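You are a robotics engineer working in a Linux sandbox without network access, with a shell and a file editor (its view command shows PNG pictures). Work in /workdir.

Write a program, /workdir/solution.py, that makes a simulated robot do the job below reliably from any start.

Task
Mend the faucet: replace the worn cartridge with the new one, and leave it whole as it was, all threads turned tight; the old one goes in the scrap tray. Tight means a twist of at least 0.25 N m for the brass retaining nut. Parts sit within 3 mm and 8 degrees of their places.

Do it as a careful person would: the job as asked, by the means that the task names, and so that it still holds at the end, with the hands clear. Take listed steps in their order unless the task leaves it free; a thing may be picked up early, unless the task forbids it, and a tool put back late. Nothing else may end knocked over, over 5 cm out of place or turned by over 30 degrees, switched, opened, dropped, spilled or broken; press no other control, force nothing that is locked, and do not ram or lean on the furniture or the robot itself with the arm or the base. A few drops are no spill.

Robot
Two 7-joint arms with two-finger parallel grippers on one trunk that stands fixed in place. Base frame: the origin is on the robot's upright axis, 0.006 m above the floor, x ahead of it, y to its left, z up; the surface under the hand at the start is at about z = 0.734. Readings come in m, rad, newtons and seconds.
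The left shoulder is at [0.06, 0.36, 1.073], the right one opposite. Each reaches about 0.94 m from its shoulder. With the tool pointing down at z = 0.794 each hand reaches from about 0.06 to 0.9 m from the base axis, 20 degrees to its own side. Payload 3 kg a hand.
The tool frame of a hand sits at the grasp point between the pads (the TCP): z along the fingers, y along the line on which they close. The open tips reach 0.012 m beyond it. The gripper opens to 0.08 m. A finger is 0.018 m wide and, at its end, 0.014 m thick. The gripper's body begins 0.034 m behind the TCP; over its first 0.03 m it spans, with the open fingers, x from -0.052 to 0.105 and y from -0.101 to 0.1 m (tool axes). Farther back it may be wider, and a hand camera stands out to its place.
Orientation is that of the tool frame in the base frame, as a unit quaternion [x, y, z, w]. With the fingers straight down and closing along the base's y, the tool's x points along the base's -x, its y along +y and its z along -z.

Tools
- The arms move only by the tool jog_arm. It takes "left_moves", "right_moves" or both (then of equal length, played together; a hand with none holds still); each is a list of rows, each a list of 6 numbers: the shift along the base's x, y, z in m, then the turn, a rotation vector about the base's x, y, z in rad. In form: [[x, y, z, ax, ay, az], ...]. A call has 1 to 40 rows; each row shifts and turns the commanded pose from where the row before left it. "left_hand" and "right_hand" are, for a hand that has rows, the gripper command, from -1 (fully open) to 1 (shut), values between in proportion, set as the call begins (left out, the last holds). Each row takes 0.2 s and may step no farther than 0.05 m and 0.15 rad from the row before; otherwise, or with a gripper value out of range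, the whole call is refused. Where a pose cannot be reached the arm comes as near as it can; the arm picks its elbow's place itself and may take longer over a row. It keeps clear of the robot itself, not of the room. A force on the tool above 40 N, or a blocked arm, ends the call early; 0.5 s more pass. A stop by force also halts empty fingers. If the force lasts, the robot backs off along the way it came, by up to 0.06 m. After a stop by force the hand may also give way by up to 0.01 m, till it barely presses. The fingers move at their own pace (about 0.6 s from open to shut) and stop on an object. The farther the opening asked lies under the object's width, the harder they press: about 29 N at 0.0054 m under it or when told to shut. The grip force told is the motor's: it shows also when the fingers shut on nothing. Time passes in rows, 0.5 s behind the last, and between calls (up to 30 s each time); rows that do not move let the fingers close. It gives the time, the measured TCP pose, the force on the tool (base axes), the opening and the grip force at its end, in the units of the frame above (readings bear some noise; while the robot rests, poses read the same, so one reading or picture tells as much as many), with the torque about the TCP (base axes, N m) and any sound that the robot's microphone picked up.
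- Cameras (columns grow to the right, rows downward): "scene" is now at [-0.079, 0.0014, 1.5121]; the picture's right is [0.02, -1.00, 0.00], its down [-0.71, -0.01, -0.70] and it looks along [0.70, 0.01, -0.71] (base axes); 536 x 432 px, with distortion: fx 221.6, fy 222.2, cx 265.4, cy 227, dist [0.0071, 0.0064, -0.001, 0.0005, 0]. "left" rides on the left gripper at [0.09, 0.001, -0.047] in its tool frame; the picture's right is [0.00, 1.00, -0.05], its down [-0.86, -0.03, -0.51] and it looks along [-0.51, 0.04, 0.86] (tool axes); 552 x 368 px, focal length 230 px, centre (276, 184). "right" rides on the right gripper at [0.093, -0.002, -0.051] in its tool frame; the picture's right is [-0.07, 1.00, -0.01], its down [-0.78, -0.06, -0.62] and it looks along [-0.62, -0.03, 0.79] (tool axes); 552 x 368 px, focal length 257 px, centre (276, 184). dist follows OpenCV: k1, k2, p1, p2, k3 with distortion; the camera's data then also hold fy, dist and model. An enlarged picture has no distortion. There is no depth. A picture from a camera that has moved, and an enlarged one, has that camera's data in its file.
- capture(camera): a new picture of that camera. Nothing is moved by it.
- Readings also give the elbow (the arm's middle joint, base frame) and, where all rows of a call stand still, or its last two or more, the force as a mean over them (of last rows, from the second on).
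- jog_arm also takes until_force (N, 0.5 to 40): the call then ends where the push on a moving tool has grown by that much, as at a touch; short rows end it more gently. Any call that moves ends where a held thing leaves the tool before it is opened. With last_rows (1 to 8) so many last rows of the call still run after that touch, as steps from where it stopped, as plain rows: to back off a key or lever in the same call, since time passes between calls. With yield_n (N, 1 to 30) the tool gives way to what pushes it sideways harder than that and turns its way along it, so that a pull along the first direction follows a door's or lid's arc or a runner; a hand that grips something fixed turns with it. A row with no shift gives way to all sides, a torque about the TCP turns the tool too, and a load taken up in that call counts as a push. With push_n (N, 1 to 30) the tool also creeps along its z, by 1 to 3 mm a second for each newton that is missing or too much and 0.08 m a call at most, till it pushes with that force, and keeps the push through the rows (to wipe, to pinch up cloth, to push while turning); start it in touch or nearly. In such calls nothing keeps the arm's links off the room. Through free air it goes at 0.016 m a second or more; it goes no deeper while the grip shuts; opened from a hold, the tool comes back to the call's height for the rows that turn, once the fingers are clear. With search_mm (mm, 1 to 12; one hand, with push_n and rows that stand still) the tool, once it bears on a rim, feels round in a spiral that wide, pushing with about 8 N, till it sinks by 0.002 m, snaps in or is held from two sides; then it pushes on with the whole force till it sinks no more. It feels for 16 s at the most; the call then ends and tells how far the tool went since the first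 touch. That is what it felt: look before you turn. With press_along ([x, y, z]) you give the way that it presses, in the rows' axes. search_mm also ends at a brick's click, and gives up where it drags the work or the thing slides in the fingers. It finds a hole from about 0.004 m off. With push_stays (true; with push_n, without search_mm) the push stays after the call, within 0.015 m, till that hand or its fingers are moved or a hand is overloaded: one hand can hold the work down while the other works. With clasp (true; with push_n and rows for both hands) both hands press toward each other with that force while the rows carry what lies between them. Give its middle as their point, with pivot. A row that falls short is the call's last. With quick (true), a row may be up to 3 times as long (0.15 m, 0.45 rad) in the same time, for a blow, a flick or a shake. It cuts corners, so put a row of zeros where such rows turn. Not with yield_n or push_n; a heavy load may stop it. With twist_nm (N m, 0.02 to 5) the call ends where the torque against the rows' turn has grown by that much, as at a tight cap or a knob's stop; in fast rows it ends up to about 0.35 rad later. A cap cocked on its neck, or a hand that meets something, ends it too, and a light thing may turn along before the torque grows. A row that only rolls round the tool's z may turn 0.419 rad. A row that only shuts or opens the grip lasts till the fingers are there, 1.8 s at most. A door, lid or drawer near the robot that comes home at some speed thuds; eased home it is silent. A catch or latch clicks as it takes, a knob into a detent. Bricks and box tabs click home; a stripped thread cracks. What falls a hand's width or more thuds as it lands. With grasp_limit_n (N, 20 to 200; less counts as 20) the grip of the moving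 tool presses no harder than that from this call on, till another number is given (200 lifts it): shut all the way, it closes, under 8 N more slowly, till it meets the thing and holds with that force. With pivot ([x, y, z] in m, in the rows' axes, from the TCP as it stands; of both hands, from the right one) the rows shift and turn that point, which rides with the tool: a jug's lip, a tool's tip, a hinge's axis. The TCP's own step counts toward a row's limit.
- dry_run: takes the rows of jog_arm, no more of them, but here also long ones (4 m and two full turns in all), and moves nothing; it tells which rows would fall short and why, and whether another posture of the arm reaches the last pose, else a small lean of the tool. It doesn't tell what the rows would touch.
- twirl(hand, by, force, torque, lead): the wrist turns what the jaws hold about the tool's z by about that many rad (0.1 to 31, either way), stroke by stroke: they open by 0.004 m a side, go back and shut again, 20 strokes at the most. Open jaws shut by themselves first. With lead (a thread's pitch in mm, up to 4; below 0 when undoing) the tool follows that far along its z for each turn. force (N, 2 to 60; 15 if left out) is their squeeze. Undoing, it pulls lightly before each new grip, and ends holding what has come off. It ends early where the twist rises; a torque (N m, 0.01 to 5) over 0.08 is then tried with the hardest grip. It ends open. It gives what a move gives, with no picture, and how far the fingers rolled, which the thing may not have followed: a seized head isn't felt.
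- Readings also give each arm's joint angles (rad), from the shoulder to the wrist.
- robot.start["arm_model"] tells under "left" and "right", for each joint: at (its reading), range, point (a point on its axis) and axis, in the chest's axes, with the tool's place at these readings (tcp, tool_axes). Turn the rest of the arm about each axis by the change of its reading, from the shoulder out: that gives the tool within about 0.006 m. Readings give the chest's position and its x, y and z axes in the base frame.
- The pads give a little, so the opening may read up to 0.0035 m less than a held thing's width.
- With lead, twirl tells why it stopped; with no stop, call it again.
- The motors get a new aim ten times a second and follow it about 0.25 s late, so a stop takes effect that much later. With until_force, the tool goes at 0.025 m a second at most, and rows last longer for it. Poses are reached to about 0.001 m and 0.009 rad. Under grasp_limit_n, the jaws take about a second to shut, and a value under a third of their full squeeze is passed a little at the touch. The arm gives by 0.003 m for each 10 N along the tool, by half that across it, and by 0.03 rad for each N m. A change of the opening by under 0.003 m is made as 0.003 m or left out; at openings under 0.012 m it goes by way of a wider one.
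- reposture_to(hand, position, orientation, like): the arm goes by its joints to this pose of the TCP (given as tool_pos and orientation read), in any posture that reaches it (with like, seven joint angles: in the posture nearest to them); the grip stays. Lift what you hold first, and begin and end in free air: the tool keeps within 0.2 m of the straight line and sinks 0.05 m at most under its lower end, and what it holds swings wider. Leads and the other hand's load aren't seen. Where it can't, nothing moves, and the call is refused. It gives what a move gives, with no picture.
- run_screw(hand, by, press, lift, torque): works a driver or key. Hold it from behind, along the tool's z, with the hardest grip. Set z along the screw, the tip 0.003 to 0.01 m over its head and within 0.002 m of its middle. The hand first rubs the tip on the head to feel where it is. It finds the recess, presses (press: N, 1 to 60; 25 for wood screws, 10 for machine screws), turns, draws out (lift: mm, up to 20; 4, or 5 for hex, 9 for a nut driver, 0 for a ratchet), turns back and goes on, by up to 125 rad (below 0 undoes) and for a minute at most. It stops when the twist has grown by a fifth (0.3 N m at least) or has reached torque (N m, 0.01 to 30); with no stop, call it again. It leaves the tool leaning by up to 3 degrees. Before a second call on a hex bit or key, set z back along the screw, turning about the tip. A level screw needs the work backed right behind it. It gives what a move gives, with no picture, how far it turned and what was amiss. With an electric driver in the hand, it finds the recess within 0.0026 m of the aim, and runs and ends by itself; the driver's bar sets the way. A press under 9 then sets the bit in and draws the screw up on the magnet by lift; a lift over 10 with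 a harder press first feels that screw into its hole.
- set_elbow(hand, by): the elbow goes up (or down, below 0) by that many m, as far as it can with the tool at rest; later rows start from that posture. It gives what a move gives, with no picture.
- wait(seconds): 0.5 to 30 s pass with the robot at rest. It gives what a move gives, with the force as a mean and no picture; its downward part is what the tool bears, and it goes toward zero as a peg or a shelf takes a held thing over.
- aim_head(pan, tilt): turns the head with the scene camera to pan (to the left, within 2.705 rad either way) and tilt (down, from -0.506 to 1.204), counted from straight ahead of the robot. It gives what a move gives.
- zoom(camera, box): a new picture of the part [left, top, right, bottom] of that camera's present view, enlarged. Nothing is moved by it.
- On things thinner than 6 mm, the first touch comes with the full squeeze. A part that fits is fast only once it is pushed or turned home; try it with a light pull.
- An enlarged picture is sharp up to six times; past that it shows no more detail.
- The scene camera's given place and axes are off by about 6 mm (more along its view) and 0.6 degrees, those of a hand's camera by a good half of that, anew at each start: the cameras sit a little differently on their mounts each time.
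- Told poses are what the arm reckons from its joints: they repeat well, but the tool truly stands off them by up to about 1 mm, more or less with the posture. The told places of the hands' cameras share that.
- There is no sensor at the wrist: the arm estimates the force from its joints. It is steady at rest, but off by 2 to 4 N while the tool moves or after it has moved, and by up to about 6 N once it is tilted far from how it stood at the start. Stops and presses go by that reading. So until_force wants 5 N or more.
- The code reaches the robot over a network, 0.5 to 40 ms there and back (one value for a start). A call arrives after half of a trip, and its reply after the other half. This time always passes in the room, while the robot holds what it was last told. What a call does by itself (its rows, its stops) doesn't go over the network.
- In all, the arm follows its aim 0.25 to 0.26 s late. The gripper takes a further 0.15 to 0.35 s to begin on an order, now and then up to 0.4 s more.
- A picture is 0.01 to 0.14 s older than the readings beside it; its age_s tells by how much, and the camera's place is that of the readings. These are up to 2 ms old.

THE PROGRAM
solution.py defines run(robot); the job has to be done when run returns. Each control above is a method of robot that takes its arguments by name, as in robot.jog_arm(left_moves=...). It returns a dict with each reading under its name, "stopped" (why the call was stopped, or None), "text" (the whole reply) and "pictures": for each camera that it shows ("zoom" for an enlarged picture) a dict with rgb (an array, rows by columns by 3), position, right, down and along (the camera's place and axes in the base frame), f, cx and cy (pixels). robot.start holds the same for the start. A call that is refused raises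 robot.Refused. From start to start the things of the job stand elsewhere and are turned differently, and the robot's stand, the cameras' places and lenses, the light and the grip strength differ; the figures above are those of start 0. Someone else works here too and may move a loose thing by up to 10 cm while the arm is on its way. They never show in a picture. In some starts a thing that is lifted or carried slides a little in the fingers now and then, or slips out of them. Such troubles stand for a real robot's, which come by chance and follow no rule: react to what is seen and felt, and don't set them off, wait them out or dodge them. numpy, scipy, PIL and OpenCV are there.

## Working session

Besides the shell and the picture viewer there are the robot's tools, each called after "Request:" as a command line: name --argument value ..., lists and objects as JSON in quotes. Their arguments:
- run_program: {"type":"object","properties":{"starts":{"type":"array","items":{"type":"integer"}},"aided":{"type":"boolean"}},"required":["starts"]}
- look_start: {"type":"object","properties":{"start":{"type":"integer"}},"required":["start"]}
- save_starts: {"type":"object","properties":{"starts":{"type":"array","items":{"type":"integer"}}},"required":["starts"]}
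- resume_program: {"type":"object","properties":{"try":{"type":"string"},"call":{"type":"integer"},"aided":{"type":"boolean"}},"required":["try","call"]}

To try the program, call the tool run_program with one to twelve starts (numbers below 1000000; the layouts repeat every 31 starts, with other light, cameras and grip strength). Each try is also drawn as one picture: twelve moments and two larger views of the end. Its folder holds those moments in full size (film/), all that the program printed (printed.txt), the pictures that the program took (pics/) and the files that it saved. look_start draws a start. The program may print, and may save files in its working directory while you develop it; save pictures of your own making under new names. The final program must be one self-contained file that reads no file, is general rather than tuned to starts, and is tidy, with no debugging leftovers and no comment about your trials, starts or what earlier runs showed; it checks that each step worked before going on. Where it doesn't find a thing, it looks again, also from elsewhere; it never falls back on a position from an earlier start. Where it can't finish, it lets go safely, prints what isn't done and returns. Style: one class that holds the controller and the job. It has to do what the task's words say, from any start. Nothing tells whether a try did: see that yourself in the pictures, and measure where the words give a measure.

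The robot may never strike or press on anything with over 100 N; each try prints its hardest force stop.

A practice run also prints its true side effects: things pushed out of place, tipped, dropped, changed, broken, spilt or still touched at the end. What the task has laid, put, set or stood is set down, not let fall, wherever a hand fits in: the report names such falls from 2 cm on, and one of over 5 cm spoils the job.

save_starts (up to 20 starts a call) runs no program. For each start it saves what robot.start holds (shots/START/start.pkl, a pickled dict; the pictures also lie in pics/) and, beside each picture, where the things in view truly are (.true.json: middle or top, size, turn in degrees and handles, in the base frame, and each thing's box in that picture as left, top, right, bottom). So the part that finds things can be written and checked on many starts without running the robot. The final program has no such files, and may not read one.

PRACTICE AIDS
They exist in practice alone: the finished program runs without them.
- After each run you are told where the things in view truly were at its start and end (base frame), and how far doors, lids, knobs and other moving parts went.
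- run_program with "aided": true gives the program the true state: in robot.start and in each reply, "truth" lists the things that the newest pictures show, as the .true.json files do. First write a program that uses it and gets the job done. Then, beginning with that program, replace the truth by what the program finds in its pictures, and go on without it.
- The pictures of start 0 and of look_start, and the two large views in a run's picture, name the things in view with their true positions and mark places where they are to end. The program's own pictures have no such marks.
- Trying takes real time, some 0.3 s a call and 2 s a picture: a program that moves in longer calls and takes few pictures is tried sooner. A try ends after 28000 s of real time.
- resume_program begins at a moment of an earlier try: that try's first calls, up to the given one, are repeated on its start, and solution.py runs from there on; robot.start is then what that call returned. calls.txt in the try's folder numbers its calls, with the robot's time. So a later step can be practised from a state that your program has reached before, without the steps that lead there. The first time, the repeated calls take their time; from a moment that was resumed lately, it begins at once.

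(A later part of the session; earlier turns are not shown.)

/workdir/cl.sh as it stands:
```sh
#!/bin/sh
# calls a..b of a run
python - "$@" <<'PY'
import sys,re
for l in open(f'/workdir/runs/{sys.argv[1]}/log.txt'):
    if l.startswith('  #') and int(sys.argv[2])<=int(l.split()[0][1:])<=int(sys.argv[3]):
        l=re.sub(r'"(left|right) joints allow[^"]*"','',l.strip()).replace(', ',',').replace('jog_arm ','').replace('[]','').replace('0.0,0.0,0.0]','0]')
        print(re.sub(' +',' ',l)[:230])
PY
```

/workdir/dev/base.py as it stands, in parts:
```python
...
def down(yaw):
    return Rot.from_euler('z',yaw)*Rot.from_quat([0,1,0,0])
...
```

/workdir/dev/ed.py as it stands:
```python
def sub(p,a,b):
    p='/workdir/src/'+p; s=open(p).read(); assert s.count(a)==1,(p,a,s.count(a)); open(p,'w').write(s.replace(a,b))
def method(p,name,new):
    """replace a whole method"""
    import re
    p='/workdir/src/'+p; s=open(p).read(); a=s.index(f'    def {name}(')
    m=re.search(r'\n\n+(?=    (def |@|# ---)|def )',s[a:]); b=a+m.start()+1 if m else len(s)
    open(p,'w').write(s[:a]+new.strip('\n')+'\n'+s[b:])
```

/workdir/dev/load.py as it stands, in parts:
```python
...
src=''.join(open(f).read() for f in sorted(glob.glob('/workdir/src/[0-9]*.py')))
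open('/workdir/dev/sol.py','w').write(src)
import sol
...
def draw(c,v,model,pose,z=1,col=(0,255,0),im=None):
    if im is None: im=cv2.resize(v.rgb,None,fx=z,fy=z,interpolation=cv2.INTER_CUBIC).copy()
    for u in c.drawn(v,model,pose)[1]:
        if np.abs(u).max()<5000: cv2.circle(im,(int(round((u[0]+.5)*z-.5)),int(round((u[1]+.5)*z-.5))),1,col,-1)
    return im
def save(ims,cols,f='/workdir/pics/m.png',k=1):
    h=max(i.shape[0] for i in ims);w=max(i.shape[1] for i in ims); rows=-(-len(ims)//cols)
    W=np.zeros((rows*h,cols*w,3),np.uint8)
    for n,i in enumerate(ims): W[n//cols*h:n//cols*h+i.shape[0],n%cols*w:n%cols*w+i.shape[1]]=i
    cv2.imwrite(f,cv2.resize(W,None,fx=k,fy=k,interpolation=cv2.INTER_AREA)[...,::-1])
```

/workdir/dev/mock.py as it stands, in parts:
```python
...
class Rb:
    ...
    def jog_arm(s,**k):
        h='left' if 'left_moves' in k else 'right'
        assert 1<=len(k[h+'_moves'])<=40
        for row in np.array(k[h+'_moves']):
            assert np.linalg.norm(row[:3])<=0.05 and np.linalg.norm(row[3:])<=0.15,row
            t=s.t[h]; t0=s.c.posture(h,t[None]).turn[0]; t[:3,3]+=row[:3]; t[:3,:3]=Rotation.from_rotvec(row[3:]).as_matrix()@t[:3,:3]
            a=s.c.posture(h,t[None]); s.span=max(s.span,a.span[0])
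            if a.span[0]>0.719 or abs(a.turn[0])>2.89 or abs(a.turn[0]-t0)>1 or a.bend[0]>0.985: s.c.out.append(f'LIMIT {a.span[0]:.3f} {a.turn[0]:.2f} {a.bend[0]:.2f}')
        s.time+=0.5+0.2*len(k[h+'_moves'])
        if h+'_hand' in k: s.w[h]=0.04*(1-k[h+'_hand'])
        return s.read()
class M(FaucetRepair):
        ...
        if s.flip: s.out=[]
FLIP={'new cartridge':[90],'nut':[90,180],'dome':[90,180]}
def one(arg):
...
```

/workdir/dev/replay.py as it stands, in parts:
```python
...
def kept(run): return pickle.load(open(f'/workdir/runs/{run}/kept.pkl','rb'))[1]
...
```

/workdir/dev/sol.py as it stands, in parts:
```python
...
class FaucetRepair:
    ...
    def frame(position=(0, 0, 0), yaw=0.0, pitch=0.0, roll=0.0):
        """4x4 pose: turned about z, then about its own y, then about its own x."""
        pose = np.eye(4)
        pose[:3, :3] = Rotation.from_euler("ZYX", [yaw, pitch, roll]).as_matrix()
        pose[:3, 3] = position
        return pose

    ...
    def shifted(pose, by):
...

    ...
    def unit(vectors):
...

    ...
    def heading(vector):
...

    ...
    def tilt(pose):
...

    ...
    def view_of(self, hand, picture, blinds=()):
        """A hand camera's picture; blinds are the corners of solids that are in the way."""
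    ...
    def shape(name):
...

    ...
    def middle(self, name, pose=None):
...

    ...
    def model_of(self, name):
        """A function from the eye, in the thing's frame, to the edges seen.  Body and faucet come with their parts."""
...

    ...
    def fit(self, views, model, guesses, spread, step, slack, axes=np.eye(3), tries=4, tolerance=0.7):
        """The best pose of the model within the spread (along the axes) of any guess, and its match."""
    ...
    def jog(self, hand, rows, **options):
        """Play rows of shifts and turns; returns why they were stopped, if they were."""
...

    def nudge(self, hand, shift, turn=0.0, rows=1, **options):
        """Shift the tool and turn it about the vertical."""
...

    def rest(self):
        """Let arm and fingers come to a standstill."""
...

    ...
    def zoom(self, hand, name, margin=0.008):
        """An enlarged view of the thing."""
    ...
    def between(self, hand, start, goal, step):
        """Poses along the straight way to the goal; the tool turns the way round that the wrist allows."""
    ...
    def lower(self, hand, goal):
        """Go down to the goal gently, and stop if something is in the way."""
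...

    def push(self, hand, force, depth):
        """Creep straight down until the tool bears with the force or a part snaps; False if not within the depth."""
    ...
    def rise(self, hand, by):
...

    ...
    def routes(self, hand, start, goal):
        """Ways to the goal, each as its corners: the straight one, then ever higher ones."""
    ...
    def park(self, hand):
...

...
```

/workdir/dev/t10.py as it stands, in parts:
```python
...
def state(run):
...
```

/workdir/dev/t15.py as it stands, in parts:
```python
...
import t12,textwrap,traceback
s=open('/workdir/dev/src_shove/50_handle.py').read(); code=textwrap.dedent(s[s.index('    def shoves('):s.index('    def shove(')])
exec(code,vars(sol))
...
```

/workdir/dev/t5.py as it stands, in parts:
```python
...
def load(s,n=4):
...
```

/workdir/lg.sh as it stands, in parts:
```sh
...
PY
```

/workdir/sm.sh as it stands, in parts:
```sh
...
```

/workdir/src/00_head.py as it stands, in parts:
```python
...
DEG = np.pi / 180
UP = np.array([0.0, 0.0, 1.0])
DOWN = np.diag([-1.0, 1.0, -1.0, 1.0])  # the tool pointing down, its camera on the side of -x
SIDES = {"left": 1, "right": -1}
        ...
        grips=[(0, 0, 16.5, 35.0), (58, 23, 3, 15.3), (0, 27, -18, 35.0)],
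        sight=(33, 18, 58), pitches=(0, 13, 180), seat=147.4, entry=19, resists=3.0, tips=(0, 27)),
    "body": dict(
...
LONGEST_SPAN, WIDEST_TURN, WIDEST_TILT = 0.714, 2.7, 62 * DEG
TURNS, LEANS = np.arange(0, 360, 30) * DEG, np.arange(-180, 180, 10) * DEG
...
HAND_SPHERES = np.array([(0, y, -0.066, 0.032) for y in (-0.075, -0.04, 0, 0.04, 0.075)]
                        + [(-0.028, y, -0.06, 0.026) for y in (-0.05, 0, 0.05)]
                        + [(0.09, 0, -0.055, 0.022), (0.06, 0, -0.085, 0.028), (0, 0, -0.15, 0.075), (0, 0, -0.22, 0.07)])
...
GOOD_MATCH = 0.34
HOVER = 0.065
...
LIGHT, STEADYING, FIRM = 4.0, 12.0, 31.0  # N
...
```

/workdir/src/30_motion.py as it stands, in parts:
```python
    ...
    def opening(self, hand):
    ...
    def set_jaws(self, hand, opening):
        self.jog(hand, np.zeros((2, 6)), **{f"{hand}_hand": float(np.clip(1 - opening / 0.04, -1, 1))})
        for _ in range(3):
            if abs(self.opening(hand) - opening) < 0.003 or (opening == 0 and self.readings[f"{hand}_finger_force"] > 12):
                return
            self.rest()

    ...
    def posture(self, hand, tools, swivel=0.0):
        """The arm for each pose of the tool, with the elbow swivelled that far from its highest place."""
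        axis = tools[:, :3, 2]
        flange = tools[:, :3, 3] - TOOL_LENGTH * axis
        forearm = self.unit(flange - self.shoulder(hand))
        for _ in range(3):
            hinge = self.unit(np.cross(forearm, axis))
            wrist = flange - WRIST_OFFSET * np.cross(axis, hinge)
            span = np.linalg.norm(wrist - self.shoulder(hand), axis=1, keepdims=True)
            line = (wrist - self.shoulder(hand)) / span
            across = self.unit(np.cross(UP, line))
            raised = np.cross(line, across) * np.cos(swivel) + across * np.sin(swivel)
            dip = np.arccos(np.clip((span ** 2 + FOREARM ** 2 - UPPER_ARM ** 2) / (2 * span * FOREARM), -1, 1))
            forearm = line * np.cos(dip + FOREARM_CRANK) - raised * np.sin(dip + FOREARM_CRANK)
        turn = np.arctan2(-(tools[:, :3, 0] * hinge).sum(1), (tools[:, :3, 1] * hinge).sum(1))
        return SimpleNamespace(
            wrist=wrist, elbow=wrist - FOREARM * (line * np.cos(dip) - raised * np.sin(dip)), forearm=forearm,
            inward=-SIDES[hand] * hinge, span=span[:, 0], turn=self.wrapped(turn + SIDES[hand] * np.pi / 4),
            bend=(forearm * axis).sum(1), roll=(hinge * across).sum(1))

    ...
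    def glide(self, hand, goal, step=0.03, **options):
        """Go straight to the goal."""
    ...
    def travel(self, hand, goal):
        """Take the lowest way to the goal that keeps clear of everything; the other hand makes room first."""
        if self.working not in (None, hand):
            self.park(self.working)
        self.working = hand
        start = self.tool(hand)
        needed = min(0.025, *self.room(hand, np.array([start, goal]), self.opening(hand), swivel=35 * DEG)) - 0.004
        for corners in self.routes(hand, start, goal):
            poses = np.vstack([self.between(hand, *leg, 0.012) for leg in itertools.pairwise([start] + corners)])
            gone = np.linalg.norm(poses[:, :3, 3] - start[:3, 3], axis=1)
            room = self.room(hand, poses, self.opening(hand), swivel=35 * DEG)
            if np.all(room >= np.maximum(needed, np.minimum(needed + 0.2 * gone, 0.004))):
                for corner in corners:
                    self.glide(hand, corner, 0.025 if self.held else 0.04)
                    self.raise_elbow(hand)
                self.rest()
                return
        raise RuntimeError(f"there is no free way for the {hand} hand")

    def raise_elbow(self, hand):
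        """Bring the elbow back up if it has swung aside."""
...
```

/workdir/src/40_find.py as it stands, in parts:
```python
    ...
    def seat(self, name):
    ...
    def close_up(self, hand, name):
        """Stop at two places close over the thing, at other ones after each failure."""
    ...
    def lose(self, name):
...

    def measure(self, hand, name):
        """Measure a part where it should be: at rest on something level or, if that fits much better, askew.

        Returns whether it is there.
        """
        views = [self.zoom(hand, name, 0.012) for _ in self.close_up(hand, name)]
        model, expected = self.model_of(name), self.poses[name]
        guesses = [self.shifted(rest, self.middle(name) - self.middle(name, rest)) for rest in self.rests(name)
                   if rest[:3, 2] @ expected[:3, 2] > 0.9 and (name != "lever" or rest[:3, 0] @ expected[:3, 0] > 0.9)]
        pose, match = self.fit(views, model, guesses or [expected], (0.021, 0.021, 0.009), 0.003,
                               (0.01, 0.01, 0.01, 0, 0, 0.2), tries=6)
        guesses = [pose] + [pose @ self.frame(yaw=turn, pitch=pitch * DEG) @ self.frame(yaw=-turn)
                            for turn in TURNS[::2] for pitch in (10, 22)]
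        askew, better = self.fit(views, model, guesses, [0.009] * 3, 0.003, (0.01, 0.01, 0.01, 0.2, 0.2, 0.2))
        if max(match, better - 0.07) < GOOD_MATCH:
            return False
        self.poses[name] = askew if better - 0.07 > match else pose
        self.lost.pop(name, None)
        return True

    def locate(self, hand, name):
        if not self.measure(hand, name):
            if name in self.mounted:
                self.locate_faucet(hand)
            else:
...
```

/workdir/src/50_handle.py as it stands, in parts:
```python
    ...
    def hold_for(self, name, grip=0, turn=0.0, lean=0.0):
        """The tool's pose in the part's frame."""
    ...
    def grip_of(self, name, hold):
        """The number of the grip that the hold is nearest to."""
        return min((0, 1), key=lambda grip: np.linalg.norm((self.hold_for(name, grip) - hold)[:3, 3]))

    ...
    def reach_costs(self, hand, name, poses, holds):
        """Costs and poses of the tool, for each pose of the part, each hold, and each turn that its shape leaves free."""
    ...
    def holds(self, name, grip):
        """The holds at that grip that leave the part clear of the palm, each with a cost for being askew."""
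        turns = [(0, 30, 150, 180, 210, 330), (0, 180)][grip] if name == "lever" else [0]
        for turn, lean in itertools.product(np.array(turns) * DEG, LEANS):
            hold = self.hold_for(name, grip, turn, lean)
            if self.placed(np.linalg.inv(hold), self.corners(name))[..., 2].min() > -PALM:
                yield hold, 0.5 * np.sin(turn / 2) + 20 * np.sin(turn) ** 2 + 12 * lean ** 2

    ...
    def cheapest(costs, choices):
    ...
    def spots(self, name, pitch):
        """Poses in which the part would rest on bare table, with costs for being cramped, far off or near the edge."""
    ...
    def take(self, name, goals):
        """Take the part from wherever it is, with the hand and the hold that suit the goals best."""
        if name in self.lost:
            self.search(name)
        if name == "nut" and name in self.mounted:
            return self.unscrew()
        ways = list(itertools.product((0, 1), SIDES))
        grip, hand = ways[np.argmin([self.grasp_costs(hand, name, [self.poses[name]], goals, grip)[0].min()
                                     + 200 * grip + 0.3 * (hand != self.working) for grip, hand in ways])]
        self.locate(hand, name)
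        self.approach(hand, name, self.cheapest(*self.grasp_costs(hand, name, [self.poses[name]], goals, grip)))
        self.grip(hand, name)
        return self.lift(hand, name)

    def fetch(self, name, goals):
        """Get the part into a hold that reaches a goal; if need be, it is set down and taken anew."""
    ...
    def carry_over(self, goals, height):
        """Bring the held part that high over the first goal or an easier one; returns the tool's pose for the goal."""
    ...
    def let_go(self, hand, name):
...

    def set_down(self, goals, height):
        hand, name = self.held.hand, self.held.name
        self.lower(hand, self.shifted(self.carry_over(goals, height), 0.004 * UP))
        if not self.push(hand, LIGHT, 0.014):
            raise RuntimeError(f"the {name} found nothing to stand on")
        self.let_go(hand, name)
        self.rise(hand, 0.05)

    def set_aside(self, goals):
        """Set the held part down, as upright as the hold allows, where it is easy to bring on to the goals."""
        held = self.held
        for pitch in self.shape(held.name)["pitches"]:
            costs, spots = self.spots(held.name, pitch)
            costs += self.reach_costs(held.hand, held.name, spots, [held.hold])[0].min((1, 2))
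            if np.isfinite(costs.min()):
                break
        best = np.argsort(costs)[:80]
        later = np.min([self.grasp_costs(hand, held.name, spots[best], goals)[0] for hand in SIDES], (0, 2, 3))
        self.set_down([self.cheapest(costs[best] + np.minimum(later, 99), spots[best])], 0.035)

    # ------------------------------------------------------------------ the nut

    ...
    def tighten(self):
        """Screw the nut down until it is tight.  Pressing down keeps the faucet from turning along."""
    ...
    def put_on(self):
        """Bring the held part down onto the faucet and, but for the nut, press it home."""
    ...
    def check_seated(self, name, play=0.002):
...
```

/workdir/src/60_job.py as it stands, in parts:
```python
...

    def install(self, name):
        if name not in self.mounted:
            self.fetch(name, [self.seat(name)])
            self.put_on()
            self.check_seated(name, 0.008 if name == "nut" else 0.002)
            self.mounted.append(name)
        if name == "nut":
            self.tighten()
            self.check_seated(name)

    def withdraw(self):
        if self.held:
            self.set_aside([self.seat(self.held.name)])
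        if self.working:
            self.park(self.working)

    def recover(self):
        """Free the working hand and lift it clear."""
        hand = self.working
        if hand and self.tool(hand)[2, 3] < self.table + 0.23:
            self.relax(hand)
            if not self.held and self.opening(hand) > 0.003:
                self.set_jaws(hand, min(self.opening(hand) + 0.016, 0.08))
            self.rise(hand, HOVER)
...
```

```bash
cd /workdir && cp -r src dev/src_028 && cat > /tmp/e1.py <<'EOF'
import sys; sys.path.insert(0,'/workdir/dev')
from ed import *
sub('00_head.py','pitches=(0, 13, 180)','pitches=(0, 13, 80, 180)')
sub('50_handle.py','''        return min((0, 1), key=lambda grip: np.linalg.norm((self.hold_for(name, grip) - hold)[:3, 3]))''',
'''        grips = range(len(self.shape(name)["grips"]))
        return min(grips, key=lambda grip: np.linalg.norm((self.hold_for(name, grip) - hold)[:3, 3]))''')
sub('50_handle.py','''[(0, 30, 150, 180, 210, 330), (0, 180)][grip] if name == "lever" else [0]''','''[0] if name != "lever" else [0, 180] if grip else [0, 30, 150, 180, 210, 330]''')
sub('50_handle.py','''itertools.product((0, 1), SIDES))''','''itertools.product(range(len(self.shape(name)["grips"])), SIDES))''')
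method('50_handle.py','set_down','''
    def set_down(self, goals, height):
        hand, name = self.held.hand, self.held.name
        self.lower(hand, self.shifted(self.carry_over(goals, height), 0.004 * UP))
        if not self.push(hand, LIGHT, 0.014):
            raise RuntimeError(f"the {name} found nothing to stand on")
        if name == "lever" and self.poses[name][2, 0] < -0.8:
            self.lay_back(hand)
        self.let_go(hand, name)
        self.rise(hand, 0.05)

    def lay_back(self, hand):
        """Lower the hub of a lever that stands on its handle's tip, so that it swivels in the jaws onto its foot."""
        across = self.poses["lever"][:3, 1]
        ahead = np.cross(across, UP)
        for shift in (-0.045 * ahead - 0.03 * UP, -0.034 * UP):
            self.jog(hand, [np.r_[self.scale * shift, 20 * DEG * across] / 8] * 8, until_force=25)
        tool = self.tool(hand)
        self.poses["lever"] = self.frame((*tool[:2, 3], self.table), self.heading(ahead))
        self.held.hold = np.linalg.inv(self.poses["lever"]) @ tool
''')
method('40_find.py','measure','''
    def measure(self, hand, name):
        """Measure a part where it should be; returns whether it is there.

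        It rests on something level, a lost one on either end, or lies askew if that fits much better.
        """
        views = [self.zoom(hand, name, 0.012) for _ in self.close_up(hand, name)]
        model, expected = self.model_of(name), self.poses[name]
        rests = [self.shifted(rest, self.middle(name) - self.middle(name, rest)) for rest in self.rests(name)
                 if name != "lever" or rest[:3, 0] @ expected[:3, 0] > 0.9]
        fits = []
        for axis in (expected[:3, 2], -expected[:3, 2])[:1 + (name in self.lost)]:
            guesses = [rest for rest in rests if rest[:3, 2] @ axis > 0.9] or [expected]
            fits.append(self.fit(views, model, guesses, (0.021, 0.021, 0.009), 0.003, (0.01, 0.01, 0.01, 0, 0, 0.2), tries=6))
        pose, match = max(fits, key=lambda entry: entry[1])
        guesses = [pose] + [pose @ self.frame(yaw=turn, pitch=pitch * DEG) @ self.frame(yaw=-turn)
                            for turn in TURNS[::2] for pitch in (10, 22)]
        askew, better = self.fit(views, model, guesses, [0.009] * 3, 0.003, (0.01, 0.01, 0.01, 0.2, 0.2, 0.2))
        if max(match, better - 0.07) < GOOD_MATCH:
            return False
        self.poses[name] = askew if better - 0.07 > match else pose
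        self.lost.pop(name, None)
        return True
''')
method('60_job.py','install','''
    def install(self, name):
        """Put the part on the faucet.  If that fails twice in one hold, it is set down and looked at anew."""
        if self.held and self.failures % 2 == 0:
            self.set_aside([self.seat(name)])
            self.lose(name)
        if name not in self.mounted:
            self.fetch(name, [self.seat(name)])
            self.put_on()
            self.check_seated(name, 0.008 if name == "nut" else 0.002)
            self.mounted.append(name)
        if name == "nut":
            self.tighten()
            self.check_seated(name)
''')
method('60_job.py','withdraw','''
    def withdraw(self):
        """Set down what is still held, straight below if no other place will do, and take the hands away."""
        held = self.held
        if held and self.failures < 3:
            self.set_aside([self.seat(held.name)])
        elif held:
            self.nudge(held.hand, (self.table - self.tool(held.hand)[2, 3]) * UP, rows=40, until_force=7)
            self.let_go(held.hand, held.name)
            self.rise(held.hand, HOVER)
        if self.working:
            self.park(self.working)
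''')
EOF
python /tmp/e1.py && ./mk.sh && cat dev/load.py dev/t17.py dev/t10.py; grep -h "left the tool" runs/*/log.txt | wc -l; for r in 024 025 026 027 028; do ./sm.sh $r | grep SLIP; done
```

```text
1403 solution.py
import glob,sys,types,numpy as np,cv2
src=''.join(open(f).read() for f in sorted(glob.glob('/workdir/src/[0-9]*.py')))
open('/workdir/dev/sol.py','w').write(src)
import sol
from sol import *
np.set_printoptions(precision=4,suppress=True,linewidth=200)
def bare(scale=1.0):
    c=object.__new__(FaucetRepair); c.scale=scale; return c
def draw(c,v,model,pose,z=1,col=(0,255,0),im=None):
    if im is None: im=cv2.resize(v.rgb,None,fx=z,fy=z,interpolation=cv2.INTER_CUBIC).copy()
    for u in c.drawn(v,model,pose)[1]:
        if np.abs(u).max()<5000: cv2.circle(im,(int(round((u[0]+.5)*z-.5)),int(round((u[1]+.5)*z-.5))),1,col,-1)
    return im
def save(ims,cols,f='/workdir/pics/m.png',k=1):
    h=max(i.shape[0] for i in ims);w=max(i.shape[1] for i in ims); rows=-(-len(ims)//cols)
    W=np.zeros((rows*h,cols*w,3),np.uint8)
    for n,i in enumerate(ims): W[n//cols*h:n//cols*h+i.shape[0],n%cols*w:n%cols*w+i.shape[1]]=i
    cv2.imwrite(f,cv2.resize(W,None,fx=k,fy=k,interpolation=cv2.INTER_AREA)[...,::-1])
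"""both ends of fallen parts in close-ups"""
from t10 import *
ims=[]
for d in sorted(glob.glob('/workdir/runs/02[78]_*')):
  run=d.split('/')[-1]; c,k=state(run); truth,kept=pickle.load(open(f'{d}/kept.pkl','rb')); seen=set()
  ks=[k for k in kept if k['kind']=='zoom' and len(k['args'])==2 and k['args'][0] in('dome','nut','lever')]
  for a,b in zip(ks[::2],ks[1::2]):
    name=a['args'][0]; t=[v for n,v in b['truth'].items() if name in n][0]
    c.poses=dict(b['poses']); c.mounted=b['mounted']; c.mounts[b['hand']]=b['mount']
    key=(name,round(t['tilt']/45))
    if name in c.mounted or key in seen or np.linalg.norm(c.middle(name)-t['centre'])>0.025 or (t['tilt']<45 and len(sys.argv)<2): continue
    seen.add(key); views=[]
    for k in (a,b):
        v=c.view_of(k['hand'],k['picture']); v.clear=np.unpackbits(k['clear'])[:v.clear.size].reshape(v.clear.shape); views.append(v)
    e=c.poses[name]; model=c.model_of(name); out=[]
    for sg in (1,-1):
        g=[c.shifted(r,c.middle(name)-c.middle(name,r)) for r in c.rests(name) if sg*r[:3,2]@e[:3,2]>0.9 and (name!='lever' or r[:3,0]@e[:3,0]>0.9)]
        if g: out.append(c.fit(views,model,g,(0.021,0.021,0.009),0.003,(0.01,0.01,0.01,0,0,0.2),tries=6))
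    print(run[:3],run[9:],name,'true',t['tilt'],[(round(c.tilt(p)/DEG),round(m,2)) for p,m in out],end=' | ')
    if t['tilt']>45:
        p=max(out,key=lambda x:x[1])[0]
        for v in views: ims.append(cv2.resize(draw(c,v,model,p),(552,368))[:,70:-70])
save(ims,8,k=0.45)
from mock import *
import glob
def state(run):
    L=int(run.split('start')[1])%31; r=Rb(); c=M(r); r.c=c; c.out=[]; c.far=0; c.working=None; c.flip=False
    for k,v in copy.deepcopy(W[L]).items(): setattr(c,k,v)
    truth,kept=pickle.load(open(f'/workdir/runs/{run}/kept.pkl','rb')); k=kept[-1]
    c.poses=dict(k['poses']); c.mounted=k['mounted']; c.scale=k['scale']; c.table=k['table']
    return c,k
if __name__=='__main__':
  np.set_printoptions(precision=3,suppress=True,linewidth=200)
  for run in sys.argv[1:]:
    c,k=state('027_start'+run); name=k['args'][0]
    print('==',run,name,c.middle(name)-[0,0,c.table],'axis',c.poses[name][:3,2])
    goals=c.scrap_places() if 'worn' in name else [c.seat(name)]
    for h in SIDES:
        costs,tools=c.grasp_costs(h,name,[c.poses[name]],goals); t=tools.reshape(-1,4,4); ok=(np.abs(t[:,2,1])<0.6)&(t[:,2,2]<-0.45); t=t[ok]
        a=c.posture(h,t); able=(a.span<LONGEST_SPAN)&(np.abs(a.turn)<WIDEST_TURN)&(a.bend<0.96)&(a.roll>-0.3)
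        if not able.any(): continue
        t=t[able]; room=c.room(h,t,0.03,[name]); i=room.argmax()
        by={n:round(1e3*c.room(h,t[i:i+1],0.03,[m for m in list(c.poses)+['tray','clutter'] if m!=n])[0]) for n in list(c.poses)+['tray','clutter','table'] if n!=name}
        print(h,'min cost',round(costs.min(),1),'able',able.sum(),'best room',round(room[i]*1e3),'tilt',round(c.tilt(t[i]@DOWN)/DEG),{n:v for n,v in by.items() if v<20})
    sol.print=lambda x:c.out.append(x) if x not in c.out else None
    import traceback
    try: (c.scrap if 'worn' in name else c.install)(name); print('OK',c.out)
    except RuntimeError as e: print(c.out,e,[f.name for f in traceback.extract_tb(sys.exc_info()[2])][2:])
9
   SLIP take_off[nut] #159 ['stopped in row 9
   SLIP take_off[nut] #146 ['stopped in row 4
   SLIP install[new #446 ['stopped in row 5
   SLIP scrap[worn #201 ['heard: thud', 'stopped in
   SLIP scrap[worn #246 ['stopped in row 4
   SLIP take_off[nut] #274 ['stopped in row 5
   SLIP install[nut] #440 ['stopped in row 3
   SLIP scrap[worn #282 ['stopped in row 5
   SLIP install[nut] #453 ['stopped in row 4
```

```bash
cd /workdir && sed -i "s/FLIP={'new cartridge':\[90\],'nut':\[90,180\],'dome':\[90,180\]}/FLIP={'new cartridge':[90],'nut':[90,180],'dome':[90,180],'lever':[180]}/" dev/mock.py && time OMP_NUM_THREADS=1 python dev/mock.py 11 | sed 's/.*\(\[180\] lever.*\)/\1/' | cut -c1-200
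```

```text
0/11 [90] new:l20 ->0.52,0.36 new:l50 [90] nut:l10 ->0.82,0.29 nut:l50 [90] LIMIT 0.592 -1.55 0.99 LIMIT 0.586 -1.73 1.00 LIMIT 0.584 -2.08 1.00 LIMIT 0.579 -2.19 1.00 LIMIT 0.573 -2.17 1.00 LIMIT 0.5
[180] lever:l20 ->0.66,0.14 lever:l20 ->0.66,0.14 lever:l20 ->0.66,0.14 lever:l20 ->0.66,0.14 Trouble: no hand can bring the lever to its place. lever:l20 ->0.66,0.14 lever:l20 ->0.66,0.14 lever:l20 -
2/11 [90] LIMIT 0.636 -1.05 0.99 LIMIT 0.630 -1.21 0.99 LIMIT 0.627 -1.54 1.00 LIMIT 0.623 -1.65 1.00 LIMIT 0.617 -1.65 1.00 LIMIT 0.613 -1.71 0.99 LIMIT 0.609 -1.77 0.99 new:l50 LIMIT 0.589 -1.83 0.9
[180] lever:l40 ->0.49,0.01 lever:r0 OK t371 cpu5 span0.699 far0.16
[180] lever:r40 ->0.64,-0.47 lever:r0 OK t348 cpu4 span0.693 far0.17
[180] lever:l40 ->0.64,0.49 lever:l0 OK t406 cpu6 span0.706 far0.26
[180] lever:r50 ->0.52,-0.19 lever:r0 OK t389 cpu5 span0.714 far0.17
[180] lever:l20 ->0.65,0.31 lever:l20 ->0.66,0.25 lever:l20 ->0.66,0.25 lever:l20 ->0.66,0.25 Trouble: no hand can bring the lever to its place. lever:l20 ->0.66,0.25 lever:l20 ->0.66,0.25 lever:l20 -
[180] lever:l50 ->0.49,-0.05 lever:r0 OK t346 cpu5 span0.700 far0.17
[180] lever:r20 ->0.50,0.14 lever:r40 ->0.49,-0.16 LIMIT 0.466 1.08 0.99 LIMIT 0.459 1.24 0.99 LIMIT 0.456 1.42 0.99 lever:r10 OK t388 cpu6 span0.700 far0.17
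[180] lever:l20 ->0.66,0.31 lever:l20 ->0.66,0.31 lever:l20 ->0.66,0.31 lever:l20 ->0.66,0.31 Trouble: no hand can bring the lever to its place. lever:l20 ->0.66,0.31 lever:l20 ->0.66,0.31 lever:l20 -
[180] lever:l20 ->0.59,0.48 lever:l20 ->0.60,0.42 lever:l20 ->0.60,0.42 lever:l20 ->0.60,0.42 Trouble: no hand can bring the lever to its place. lever:l20 ->0.60,0.42 lever:l20 ->0.60,0.42 lever:l20 -
[180] lever:r20 ->0.52,-0.48 lever:r50 ->0.60,0.20 lever:l20 OK t412 cpu5 span0.711 far0.26
13/11 [90] new:l10 ->0.66,0.39 new:l50 [180] nut:l40 ->0.84,0.14 nut:l50 ->0.87,0.17 nut:l50 ->0.87,0.17 nut:l50 ->0.87,0.17 Trouble: no hand can bring the nut to its place. nut:l50 ->0.87,0.17 nut:l5
14/11 [90] new:r30 [90] nut:r25 ->0.60,-0.31 nut:r50 [180] dome:l50 ->0.73,0.03 dome:l50 ->0.73,0.03 dome:l50 ->0.73,0.03 dome:l50 ->0.73,0.03 Trouble: no hand can bring the dome to its place. dome:l5
[180] lever:l50 ->0.64,0.50 lever:l0 OK t352 cpu4 span0.709 far0.17
real	1m18.341s
user	2m28.983s
sys	0m1.640s
```

```bash
cd /workdir && ./lg.sh 028_start102 | tail -32 | cut -c1-170; grep -n "fell short" runs/028_start102/log.txt | head -3;  ./cl.sh 028_start102 205 232 | cut -c1-200
```

```text
    #230 373.3 ['right hand out of reach, approached as far as the arm can: row 2 (row 2: joint 5, 6 at its end (1 is at the shoulder); short by 0.011 m and 0.017 rad)']
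!! Trouble: the right hand fell short of its goal. 
> recover [] 373.3 
    #231 374.2 ['right hand out of reach, approached as far as the arm can: row 2 (row 2: joint 5, 6 at its end (1 is at the shoulder); short by 0.011 m and 0.017 rad)']
!! Trouble: the right hand fell short of its goal. 
> withdraw [] 374.2 
> set_aside [] 374.2 
    #232 376.1 ['right hand out of reach, approached as far as the arm can: row 4 (row 4: joint 5, 6 at its end (1 is at the shoulder); short by 0.022 m and 0.035 rad)']
!! Trouble: the right hand fell short of its goal. 
> recover [] 376.1 
    #233 377.0 ['right hand out of reach, approached as far as the arm can: row 2 (row 2: joint 5, 6 at its end (1 is at the shoulder); short by 0.01 m and 0.0 rad)']
!! Trouble: the right hand fell short of its goal. 
> recover [] 377.0 
    #234 377.9 ['right hand out of reach, approached as far as the arm can: row 2 (row 2: joint 5, 6 at its end (1 is at the shoulder); short by 0.01 m and 0.0 rad)']
!! Trouble: the right hand fell short of its goal. 
> recover [] 377.9 
    #235 378.8 ['right hand out of reach, approached as far as the arm can: row 2 (row 2: joint 5, 6 at its end (1 is at the shoulder); short by 0.01 m and 0.0 rad)']
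!! Trouble: the right hand fell short of its goal. 
> recover [] 378.8 
    #236 379.8 ['right hand out of reach, approached as far as the arm can: row 2 (row 2: joint 5, 6 at its end (1 is at the shoulder); short by 0.01 m and 0.017 rad)']
!! Trouble: the right hand fell short of its goal. 
> recover [] 379.8 
    #237 380.7 ['right hand out of reach, approached as far as the arm can: row 2 (row 2: joint 5, 6 at its end (1 is at the shoulder); short by 0.01 m and 0.017 rad)']
!! Trouble: the right hand fell short of its goal. 
> recover [] 380.7 
    #238 381.6 ['right hand out of reach, approached as far as the arm can: row 2 (row 2: joint 5, 6 at its end (1 is at the shoulder); short by 0.01 m and 0.017 rad)']
!! Trouble: the right hand fell short of its goal. 
> recover [] 381.6 
    #239 382.5 ['right hand out of reach, approached as far as the arm can: row 2 (row 2: joint 5, 6 at its end (1 is at the shoulder); short by 0.011 m and 0.017 rad)']
!! Trouble: the right hand fell short of its goal. 
!! Not done: take off the nut,scrap the worn cartridge,fit the new cartridge,fit the nut,fit the dome,fit the lever. 
cpu 46.966664639 
328:!! Trouble: the right hand fell short of its goal.
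331:!! Trouble: the right hand fell short of its goal.
334:!! Trouble: the right hand fell short of its goal.
#205 337.9 r (4,[-107.5,-73.8,-59.3,0.0,0.3,0.4]) -> [0.4199,-0.1422,0.8431] F [-1.6,-1.1,0.8] M [0.11,-0.11,-0.06] w 0.0 25.0 q7 -1.489 
#206 339.0 wait r {'seconds': 0.5} -> [0.4201,-0.1422,0.843] F [-1.5,-1.0,0.8] M [0.1,-0.11,-0.07] w 0.0 24.9 q7 -1.489
#207 zoom {'camera': 'right','box': [79,79,293,221]}
#208 343.2 r (12,[69.9,11.6,-8.4,-38.0,-48.8,26.1]) -> [0.4888,-0.1308,0.834] F [1.6,2.6,1.6] M [0.0,0.37,-0.45] w 0.0 24.4 q7 -0.4 
#209 344.2 wait r {'seconds': 0.5} -> [0.4888,-0.1308,0.8339] F [1.8,2.8,1.5] M [-0.01,0.38,-0.48] w 0.0 24.9 q7 -0.4
#210 345.8 r (2,[0.0,0.0,0.0,0]) {'right_hand': -0.5720911247773595} -> [0.4888,-0.1308,0.8339] F [1.6,2.6,1.5] M [0.0,0.38,-0.46] w 0.0624 0.0 q7 -0.4 
#211 348.9 r (13,[1.2,0.2,-62.8,0.2,-0.1,-0.0]) {'until_force': 11} -> [0.49,-0.1306,0.7714] F [0.3,1.3,1.8] M [0.1,0.39,-0.17] w 0.0624 0.0 q7 -0.288 
#212 349.6 r (1,[-0.0,0.0,-1.7,0.1,-0.1,-0.0]) -> [0.49,-0.1305,0.7701] F [0.5,2.4,1.3] M [0.04,0.34,-0.28] w 0.0624 0.1 q7 -0.286 
#213 351.4 r (2,[0.0,0.0,0.0,0]) {'right_hand': 1.0} -> [0.4902,-0.1304,0.77] F [0.8,1.4,0.9] M [-0.06,0.24,-0.17] w 0.047 35.8 q7 -0.279 
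#214 352.9 r (5,[0.0,0.0,40.0,0]) -> [0.4898,-0.1311,0.8094] F [-0.4,1.6,0.4] M [0.07,0.37,-0.29] w 0.047 35.8 q7 -0.346 
#215 358.0 r (20,[74.6,-179.7,0.0,100.3,42.2,-59.5]) -> [0.5642,-0.3112,0.8102] F [-2.0,0.0,-0.5] M [0.01,-0.1,-0.04] w 0.047 35.9 q7 1.112 
#216 358.8 set_elbow r {'hand': 'right','by': 0.07206266937744532} -> [0.5642,-0.3111,0.8101] F [-1.9,-0.1,-0.9] M [0.02,-0.11,-0.06] w 0.047 36.1 q7 1.112 ['right hand out of reach,approached as far 
#217 360.5 r (6,[49.9,-119.6,-9.6,0.1,0.1,0.0]) -> [0.5979,-0.3937,0.8025] F [0.7,1.2,-0.5] M [-0.14,0.08,0.09] w 0.047 36.5 q7 1.503 ['right hand out of reach,approached as far as the arm can: row 5 
#218 361.6 r (7,[0.0,0.0,65.0,0]) -> [0.5965,-0.3924,0.8203] F [1.1,0.3,-1.5] M [-0.08,0.13,-0.01] w 0.047 36.4 q7 1.492 ['right hand out of reach,approached as far as the arm can: row 3 (row 3: joint
#219 362.7 r (7,[0.0,0.0,65.0,0]) -> [0.595,-0.3912,0.8379] F [0.0,-0.7,-0.7] M [0.05,0.03,0.06] w 0.047 35.7 q7 1.492 ['right hand out of reach,approached as far as the arm can: row 3 (row 3: joint 5
#220 363.9 r (7,[0.0,0.0,65.0,0]) -> [0.5935,-0.3904,0.8549] F [-1.1,0.1,-2.3] M [-0.01,-0.01,-0.02] w 0.047 36.2 q7 1.536 ['right hand out of reach,approached as far as the arm can: row 3 (row 3: joi
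#221 364.8 r (7,[0.0,0.0,65.0,0]) -> [0.5922,-0.3894,0.8642] F [1.1,0.8,-1.5] M [-0.06,0.21,-0.02] w 0.047 35.4 q7 1.534 ['right hand out of reach,approached as far as the arm can: row 2 (row 2: joint
#222 365.9 r (7,[0.0,0.0,65.0,0]) -> [0.591,-0.3885,0.8733] F [0.6,1.4,-1.7] M [-0.17,0.08,-0.04] w 0.047 36.2 q7 1.525 ['right hand out of reach,approached as far as the arm can: row 2 (row 2: joint 
#223 366.8 r (7,[0.0,0.0,65.0,0]) -> [0.5903,-0.3883,0.8817] F [-0.8,1.5,-1.3] M [-0.01,0.0,-0.09] w 0.047 36.1 q7 1.527 ['right hand out of reach,approached as far as the arm can: row 2 (row 2: joint
#224 367.8 r (7,[0.0,0.0,65.0,0]) -> [0.589,-0.3873,0.8902] F [-1.3,0.5,-0.4] M [-0.04,-0.01,-0.01] w 0.047 35.9 q7 1.571 ['right hand out of reach,approached as far as the arm can: row 2 (row 2: join
#225 368.8 r (7,[0.0,0.0,65.0,0]) -> [0.5892,-0.3862,0.8981] F [-0.7,0.7,-1.6] M [-0.05,0.02,-0.05] w 0.047 36.3 q7 1.564 ['right hand out of reach,approached as far as the arm can: row 2 (row 2: join
#226 369.7 r (7,[0.0,0.0,65.0,0]) -> [0.5876,-0.3859,0.9068] F [-0.3,0.3,-1.4] M [-0.01,0.03,-0.01] w 0.047 36.4 q7 1.56 ['right hand out of reach,approached as far as the arm can: row 2 (row 2: joint
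#227 370.6 r (7,[0.0,0.0,65.0,0]) -> [0.5868,-0.3852,0.9147] F [1.0,0.3,-1.0] M [0.0,0.14,0.02] w 0.047 36.1 q7 1.552 ['right hand out of reach,approached as far as the arm can: row 2 (row 2: joint 5,
#228 371.5 r (7,[0.0,0.0,65.0,0]) -> [0.5856,-0.3844,0.923] F [1.5,0.2,-2.0] M [0.08,0.17,-0.02] w 0.047 35.9 q7 1.611 ['right hand out of reach,approached as far as the arm can: row 2 (row 2: joint 5
#229 372.4 r (7,[0.0,0.0,65.0,0.0,-0.0,-0.0]) -> [0.5853,-0.3832,0.931] F [0.0,0.3,-1.1] M [-0.08,0.08,-0.01] w 0.047 35.9 q7 1.602 ['right hand out of reach,approached as far as the arm can: row 2 (r
#230 373.3 r (7,[0.0,0.0,65.0,0]) -> [0.5844,-0.3825,0.9393] F [0.0,0.8,-1.0] M [-0.1,0.05,-0.08] w 0.047 36.0 q7 1.599 ['right hand out of reach,approached as far as the arm can: row 2 (row 2: joint 
#231 374.2 r (7,[0.0,0.0,65.0,0.0,0.0,-0.0]) -> [0.5828,-0.3815,0.9471] F [1.2,0.9,-2.6] M [-0.01,0.1,-0.11] w 0.047 36.1 q7 1.592 ['right hand out of reach,approached as far as the arm can: row 2 (ro
#232 376.1 r (7,[31.3,-49.2,-146.6,1.5,7.1,4.2]) -> [0.5955,-0.4018,0.8833] F [-0.4,1.1,-2.4] M [0.01,0.07,0.01] w 0.047 36.0 q7 1.543 ['right hand out of reach,approached as far as the arm can: row 4
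```

```bash
cd /workdir && cat > /tmp/e2.py <<'EOF'
import sys; sys.path.insert(0,'/workdir/dev')
from ed import *
method('50_handle.py','grasp_costs','''
    def relays(self, name, holds):
        """For each hold, at how many of its pitches, counted from upright, the part cannot be set down."""
        rests = np.array([self.rests(name, [pitch])[0] for pitch in self.shape(name)["pitches"]])
        turns = np.array([np.eye(4), self.frame(yaw=np.pi * (name != "lever"))])
        tools = rests[:, None, None] @ turns[:, None] @ np.array(holds)
        heights = tools[..., 2, :3] @ HAND_SPHERES[:, :3].T + tools[..., 2, 3:] - 1.05 * HAND_SPHERES[:, 3]
        able = (heights.min(-1) > 0) & (self.tilt(tools @ DOWN) < WIDEST_TILT)
        return (able.any(1).cumsum(0) == 0).sum(0)

    def grasp_costs(self, hand, name, poses, goals, grip):
        """As reach_costs, over all holds and with the cost of going on to a goal, directly or by way of the table."""
        holds, askew = zip(*self.holds(name, grip))
        onward = np.minimum(self.reach_costs(hand, name, goals, holds)[0].min((0, 2)), 9 + 60 * self.relays(name, holds))
        costs, tools = self.reach_costs(hand, name, poses, holds)
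        return costs + (onward + askew + 200 * (grip > 0))[:, None], tools
''')
sub('50_handle.py','''                                     + 200 * grip + 0.3 * (hand''','''                                     + 0.3 * (hand''')
sub('50_handle.py','''        later = np.min([self.grasp_costs(hand, held.name, spots[best], goals)[0] for hand in SIDES], (0, 2, 3))
        self.set_down([self.cheapest(costs[best] + np.minimum(later, 99), spots[best])], 0.035)''',
'''        later = [self.grasp_costs(hand, held.name, spots[best], goals, grip)[0].min((1, 2))
                 for hand in SIDES for grip in {0, self.grip_of(held.name, held.hold)}]
        self.set_down([self.cheapest(costs[best] + np.min(later, 0, initial=999), spots[best])], 0.035)''')
sub('30_motion.py','''            if np.all(room >= np.maximum(needed, np.minimum(needed + 0.2 * gone, 0.004))):
''','''            bend = self.posture(hand, poses).bend
            if np.all(room >= np.clip(0.004, needed, needed + 0.2 * gone)) and bend.max() <= max(0.975, *bend[[0, -1]]):
''')
EOF
python /tmp/e2.py && sed -i "s/s.c.out.append(f'LIMIT {a.span\[0\]:.3f} {a.turn\[0\]:.2f} {a.bend\[0\]:.2f}')/(s.c.out and s.c.out[-1][:5]=='LIMIT') or s.c.out.append(f'LIMIT {a.span[0]:.3f} {a.turn[0]:.2f} {a.bend[0]:.2f}')/" dev/mock.py && time OMP_NUM_THREADS=1 python dev/mock.py 11 | sed 's/->[-0-9.,]*/>/g' | cut -c1-260
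```

```text
0/11 [90] new:l20 > new:l50 [90] nut:l10 > nut:l50 [90] Trouble: there is no free way for the left hand. dome:r40 [180] lever:l50 > > > > > > > > > > > Not done: fit the lever. t359 cpu10 span0.707 far0.17
1/11 [90] new:l30 [180] nut:r30 > nut:r50 [90] dome:l20 > dome:l50 [180] lever:l20 > Trouble: there is no free way for the left hand. Not done: fit the lever. t398 cpu7 span0.709 far0.20
2/11 [90] Trouble: there is no free way for the left hand. Not done: fit the new cartridge, fit the nut, fit the dome, fit the lever. t188 cpu4 span0.697 far0.11
3/11 [90] new:l20 > new:l50 [90] nut:l30 [180] dome:r60 > dome:r50 [180] lever:l40 > lever:r0 OK t371 cpu6 span0.699 far0.16
4/11 [90] new:r50 [90] nut:l10 > nut:r50 [90] dome:l52 [180] lever:r40 > lever:r0 OK t348 cpu5 span0.693 far0.17
5/11 [90] new:l20 > new:l50 [180] nut:l30 > nut:l50 [180] dome:l60 > dome:l50 [180] lever:l40 > lever:l0 OK t378 cpu6 span0.703 far0.26
6/11 [90] new:r40 [180] nut:l30 > nut:l60 > nut:l50 [180] dome:r60 > dome:r50 [180] lever:r50 > lever:r0 OK t390 cpu6 span0.714 far0.17
7/11 [90] new:l0 > new:l50 [180] nut:l30 > nut:r50 [180] dome:l60 > dome:l50 [180] lever:l20 > lever:l50 > lever:l0 OK t414 cpu7 span0.713 far0.26
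8/11 [90] new:r30 [90] nut:r10 > nut:r50 [180] dome:r60 > dome:r50 [180] lever:l50 > lever:r0 OK t346 cpu5 span0.700 far0.17
9/11 [90] new:r0 > new:r50 [90] nut:r18 > nut:r50 [90] dome:l50 [180] lever:r20 > lever:r50 > lever:r10 OK t381 cpu6 span0.700 far0.17
10/11 [90] new:l20 > new:l50 [90] nut:l20 > nut:l50 [180] dome:l60 > dome:l50 [180] lever:l20 > lever:l50 > lever:l0 OK t392 cpu6 span0.703 far0.17
11/11 [90] new:l30 [180] nut:l60 > nut:l50 [180] dome:l60 > dome:l50 [180] lever:l20 > lever:l50 > lever:l0 OK t394 cpu7 span0.708 far0.17
12/11 [90] new:l50 [180] nut:r60 > nut:r50 [180] dome:r30 > dome:l50 [180] lever:r20 > lever:r50 > lever:l20 OK t412 cpu6 span0.711 far0.26
13/11 [90] new:l10 > new:l50 [180] nut:l30 > nut:l50 [90] dome:l42 [180] lever:l50 > lever:l10 OK t345 cpu5 span0.710 far0.26
14/11 [90] new:r30 [90] nut:r25 > nut:r50 [180] dome:l30 > dome:l50 [180] lever:r50 > lever:r10 OK t371 cpu6 span0.694 far0.17
15/11 [90] new:l10 > new:l50 [90] nut:l42 [180] dome:l60 > dome:l50 [180] lever:l50 > lever:l0 OK t352 cpu5 span0.709 far0.17
real	0m53.217s
user	1m37.595s
sys	0m1.220s
```

```bash
cd /workdir && cat > dev/t18.py <<'EOF'
from mock import *
ot=M.travel
def travel(s,h,g):
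    try: return ot(s,h,g)
    except RuntimeError:
        if s.failures==0:
            e=np.array([s.tool(h),g]); a=s.posture(h,e); print(h,e[:,:3,3].round(2).tolist(),e[:,:3,2].round(2).tolist(),'bend',a.bend,'roll',a.roll, min(s.posture(h,np.vstack([s.between(h,*l,0.012) for l in itertools.pairwise([e[0]]+c)])).bend.max() for c in s.routes(h,*e)))
        raise
M.travel=travel
for L in (0,1,2): one((L,11))
EOF
OMP_NUM_THREADS=1 python dev/t18.py
```

```text
left [[0.62, -0.22, 0.86], [0.56, -0.18, 0.83]] [[0.12, -0.13, -0.98], [0.49, -0.46, -0.74]] bend [0.6658 0.9624] roll [1.     0.9709] 0.9960413031354757
left [[0.47, -0.0, 0.79], [0.56, -0.24, 0.85]] [[0.2, 0.74, -0.64], [0.38, -0.66, -0.64]] bend [0.237  0.9571] roll [0.7868 0.7107] 0.9849340818237937
left [[0.47, -0.0, 0.99], [0.56, -0.24, 0.85]] [[0.2, 0.74, -0.64], [0.38, -0.66, -0.64]] bend [-0.0245  0.9571] roll [0.8067 0.7107] 0.9851563602332124
left [[0.84, 0.33, 0.85], [0.77, 0.28, 0.83]] [[0.17, -0.01, -0.98], [0.38, 0.66, -0.64]] bend [0.7276 0.616 ] roll [1.     0.3776] 0.7276017924646323
left [[0.62, -0.28, 0.87], [0.56, -0.25, 0.83]] [[0.22, -0.26, -0.94], [0.54, -0.54, -0.64]] bend [0.748  0.9479] roll [0.9999 0.8674] 0.993800011772431
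```

```bash
cd /workdir && cat > /tmp/e3.py <<'EOF'
import sys; sys.path.insert(0,'/workdir/dev')
from ed import *
sub('30_motion.py','''        for _ in range(3):
            hinge = self.unit(np.cross(forearm, axis))
''','''        roll = 1.0
        for _ in range(3):
            hinge = self.unit(np.cross(forearm, axis))
''')
sub('30_motion.py','''            raised = np.cross(line, across)''','''            roll = np.minimum(roll, (hinge * across).sum(1))
            raised = np.cross(line, across)''')
sub('30_motion.py','''roll=(hinge * across).sum(1))''','''roll=roll)''')
sub('30_motion.py','''        """The arm for each pose of the tool, with the elbow swivelled that far from its highest place."""''',
'''        """The arm for each pose of the tool, with the elbow swivelled that far from its highest place.

        turn is the last joint's angle; bend and roll are the cosines of the two before it.
        """''')
EOF
python /tmp/e3.py && time OMP_NUM_THREADS=1 python dev/mock.py 11,12,13,0,1,2,3,4 > /tmp/mock.txt; grep -c " OK " /tmp/mock.txt; grep -E "Trouble|LIMIT|Not done" /tmp/mock.txt | sed 's/->[-0-9.,]*/>/g' | cut -c1-260
```

```text
123
1/11 [90] new:l30 [180] nut:r30 > nut:r50 [90] dome:l20 > dome:l50 [180] lever:l20 > Trouble: there is no free way for the left hand. Not done: fit the lever. t398 cpu8 span0.709 far0.20
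5/12 [90] new:l20 > new:l50 [180] nut:l60 > nut:l50 [90] dome:l18 > dome:l50 [180] Trouble: the hand has no room or no reach there. Not done: fit the lever. t367 cpu6 span0.703 far0.16
0/13 [90] new:r0 > new:r50 [180] nut:l30 > nut:l50 [90] dome:l42 [180] Trouble: the hand has no room or no reach there. Not done: fit the lever. t347 cpu6 span0.692 far0.17
1/13 [90] new:l0 > new:l50 [90] nut:r30 > nut:r50 [180] dome:l60 > dome:l50 [180] lever:l20 > Trouble: there is no free way for the left hand. Not done: fit the lever. t400 cpu9 span0.704 far0.20
5/13 [90] new:l0 > new:l50 [180] nut:l30 > nut:l50 [180] dome:l60 > dome:l50 [180] Trouble: the hand has no room or no reach there. Not done: fit the lever. t366 cpu6 span0.703 far0.16
real	4m23.863s
user	8m34.415s
sys	0m3.967s
```

```bash
cd /workdir && cat > /tmp/e4.py <<'EOF'
import sys; sys.path.insert(0,'/workdir/dev')
from ed import *
method('30_motion.py','travel','''
    def travel(self, hand, goal):
        """Take the lowest way to the goal that is free and keeps the wrist bent; the other hand makes room first."""
        if self.working not in (None, hand):
            self.park(self.working)
        self.working = hand
        start = self.tool(hand)
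        for corners in self.routes(hand, start, goal):
            poses = np.vstack([self.between(hand, *leg, 0.012) for leg in itertools.pairwise([start] + corners)])
            gone = np.linalg.norm(poses[:, :3, 3] - start[:3, 3], axis=1)
            room, bend = self.room(hand, poses, self.opening(hand), swivel=35 * DEG), self.posture(hand, poses).bend
            needed = min(0.025, room[0], room[-1]) - 0.004
            free = np.all(room >= np.clip(0.004, needed, needed + 0.2 * gone))
            if free and bend.max() <= max(0.975 + 0.005 * self.failures, bend[0], bend[-1]):
                for corner in corners:
                    self.glide(hand, corner, 0.025 if self.held else 0.04)
                    self.raise_elbow(hand)
                return self.rest()
        raise RuntimeError(f"there is no free way for the {hand} hand")
''')
EOF
python /tmp/e4.py; cat > dev/t19.py <<'EOF'
"""leaning guesses in search"""
from t10 import *
ims=[]
for run,name in (('028_start93','new cartridge'),('028_start105','lever')):
  c,k=state(run); truth,kept=pickle.load(open(f'/workdir/runs/{run}/kept.pkl','rb'))
  ks=[k for k in kept if k['kind']=='capture' and k['args']==(name,) and k['n']>200]
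  if name=='lever': ks=[k for k in ks if k['n']>740]
  for a,b in list(zip(ks[::2],ks[1::2]))[:12:4]:
    t=[v for n,v in b['truth'].items() if name in n][0]
    c.poses=dict(b['poses']); c.mounted=b['mounted']; c.mounts[b['hand']]=b['mount']; views=[]
    for k in (a,b):
        v=c.view_of(k['hand'],k['picture']); v.clear=np.unpackbits(k['clear'])[:v.clear.size].reshape(v.clear.shape); views.append(v)
    point=np.array([t['centre'][0]+0.02,t['centre'][1]-0.03,c.table]); model=c.model_of(name); spread=0.13; t0=time.process_time()
    lying=[c.shifted(r,point+l*UP) for r in c.rests(name,(35,60,120,145)) for l in (0.002,0.02)]
    p,m=c.fit(views,model,lying,(spread,spread,0),0.003+spread/43,(0.01,0.01,0.004,0.2,0.2,0.2),tries=24)
    print(run,t['centre'],t['tilt'],'->',c.middle(name,p).round(3),round(c.tilt(p)/DEG),round(m,2),round(time.process_time()-t0))
    for v in views: ims.append(draw(c,v,model,p))
save(ims,4,k=0.7)
EOF
OMP_NUM_THREADS=1 python dev/t19.py
```

```text
028_start93 [0.691, -0.128, 0.773] 47 -> [ 0.691 -0.129  0.772] 48 0.51 24
028_start93 [0.691, -0.128, 0.773] 47 -> [ 0.691 -0.129  0.772] 47 0.57 23
028_start93 [0.691, -0.128, 0.773] 47 -> [ 0.691 -0.129  0.772] 48 0.48 22
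028_start105 [0.711, -0.207, 0.812] 111 -> [ 0.76  -0.26   0.803] 57 0.59 16
028_start105 [0.711, -0.207, 0.812] 111 -> [ 0.731 -0.204  0.809] 111 0.31 16
```

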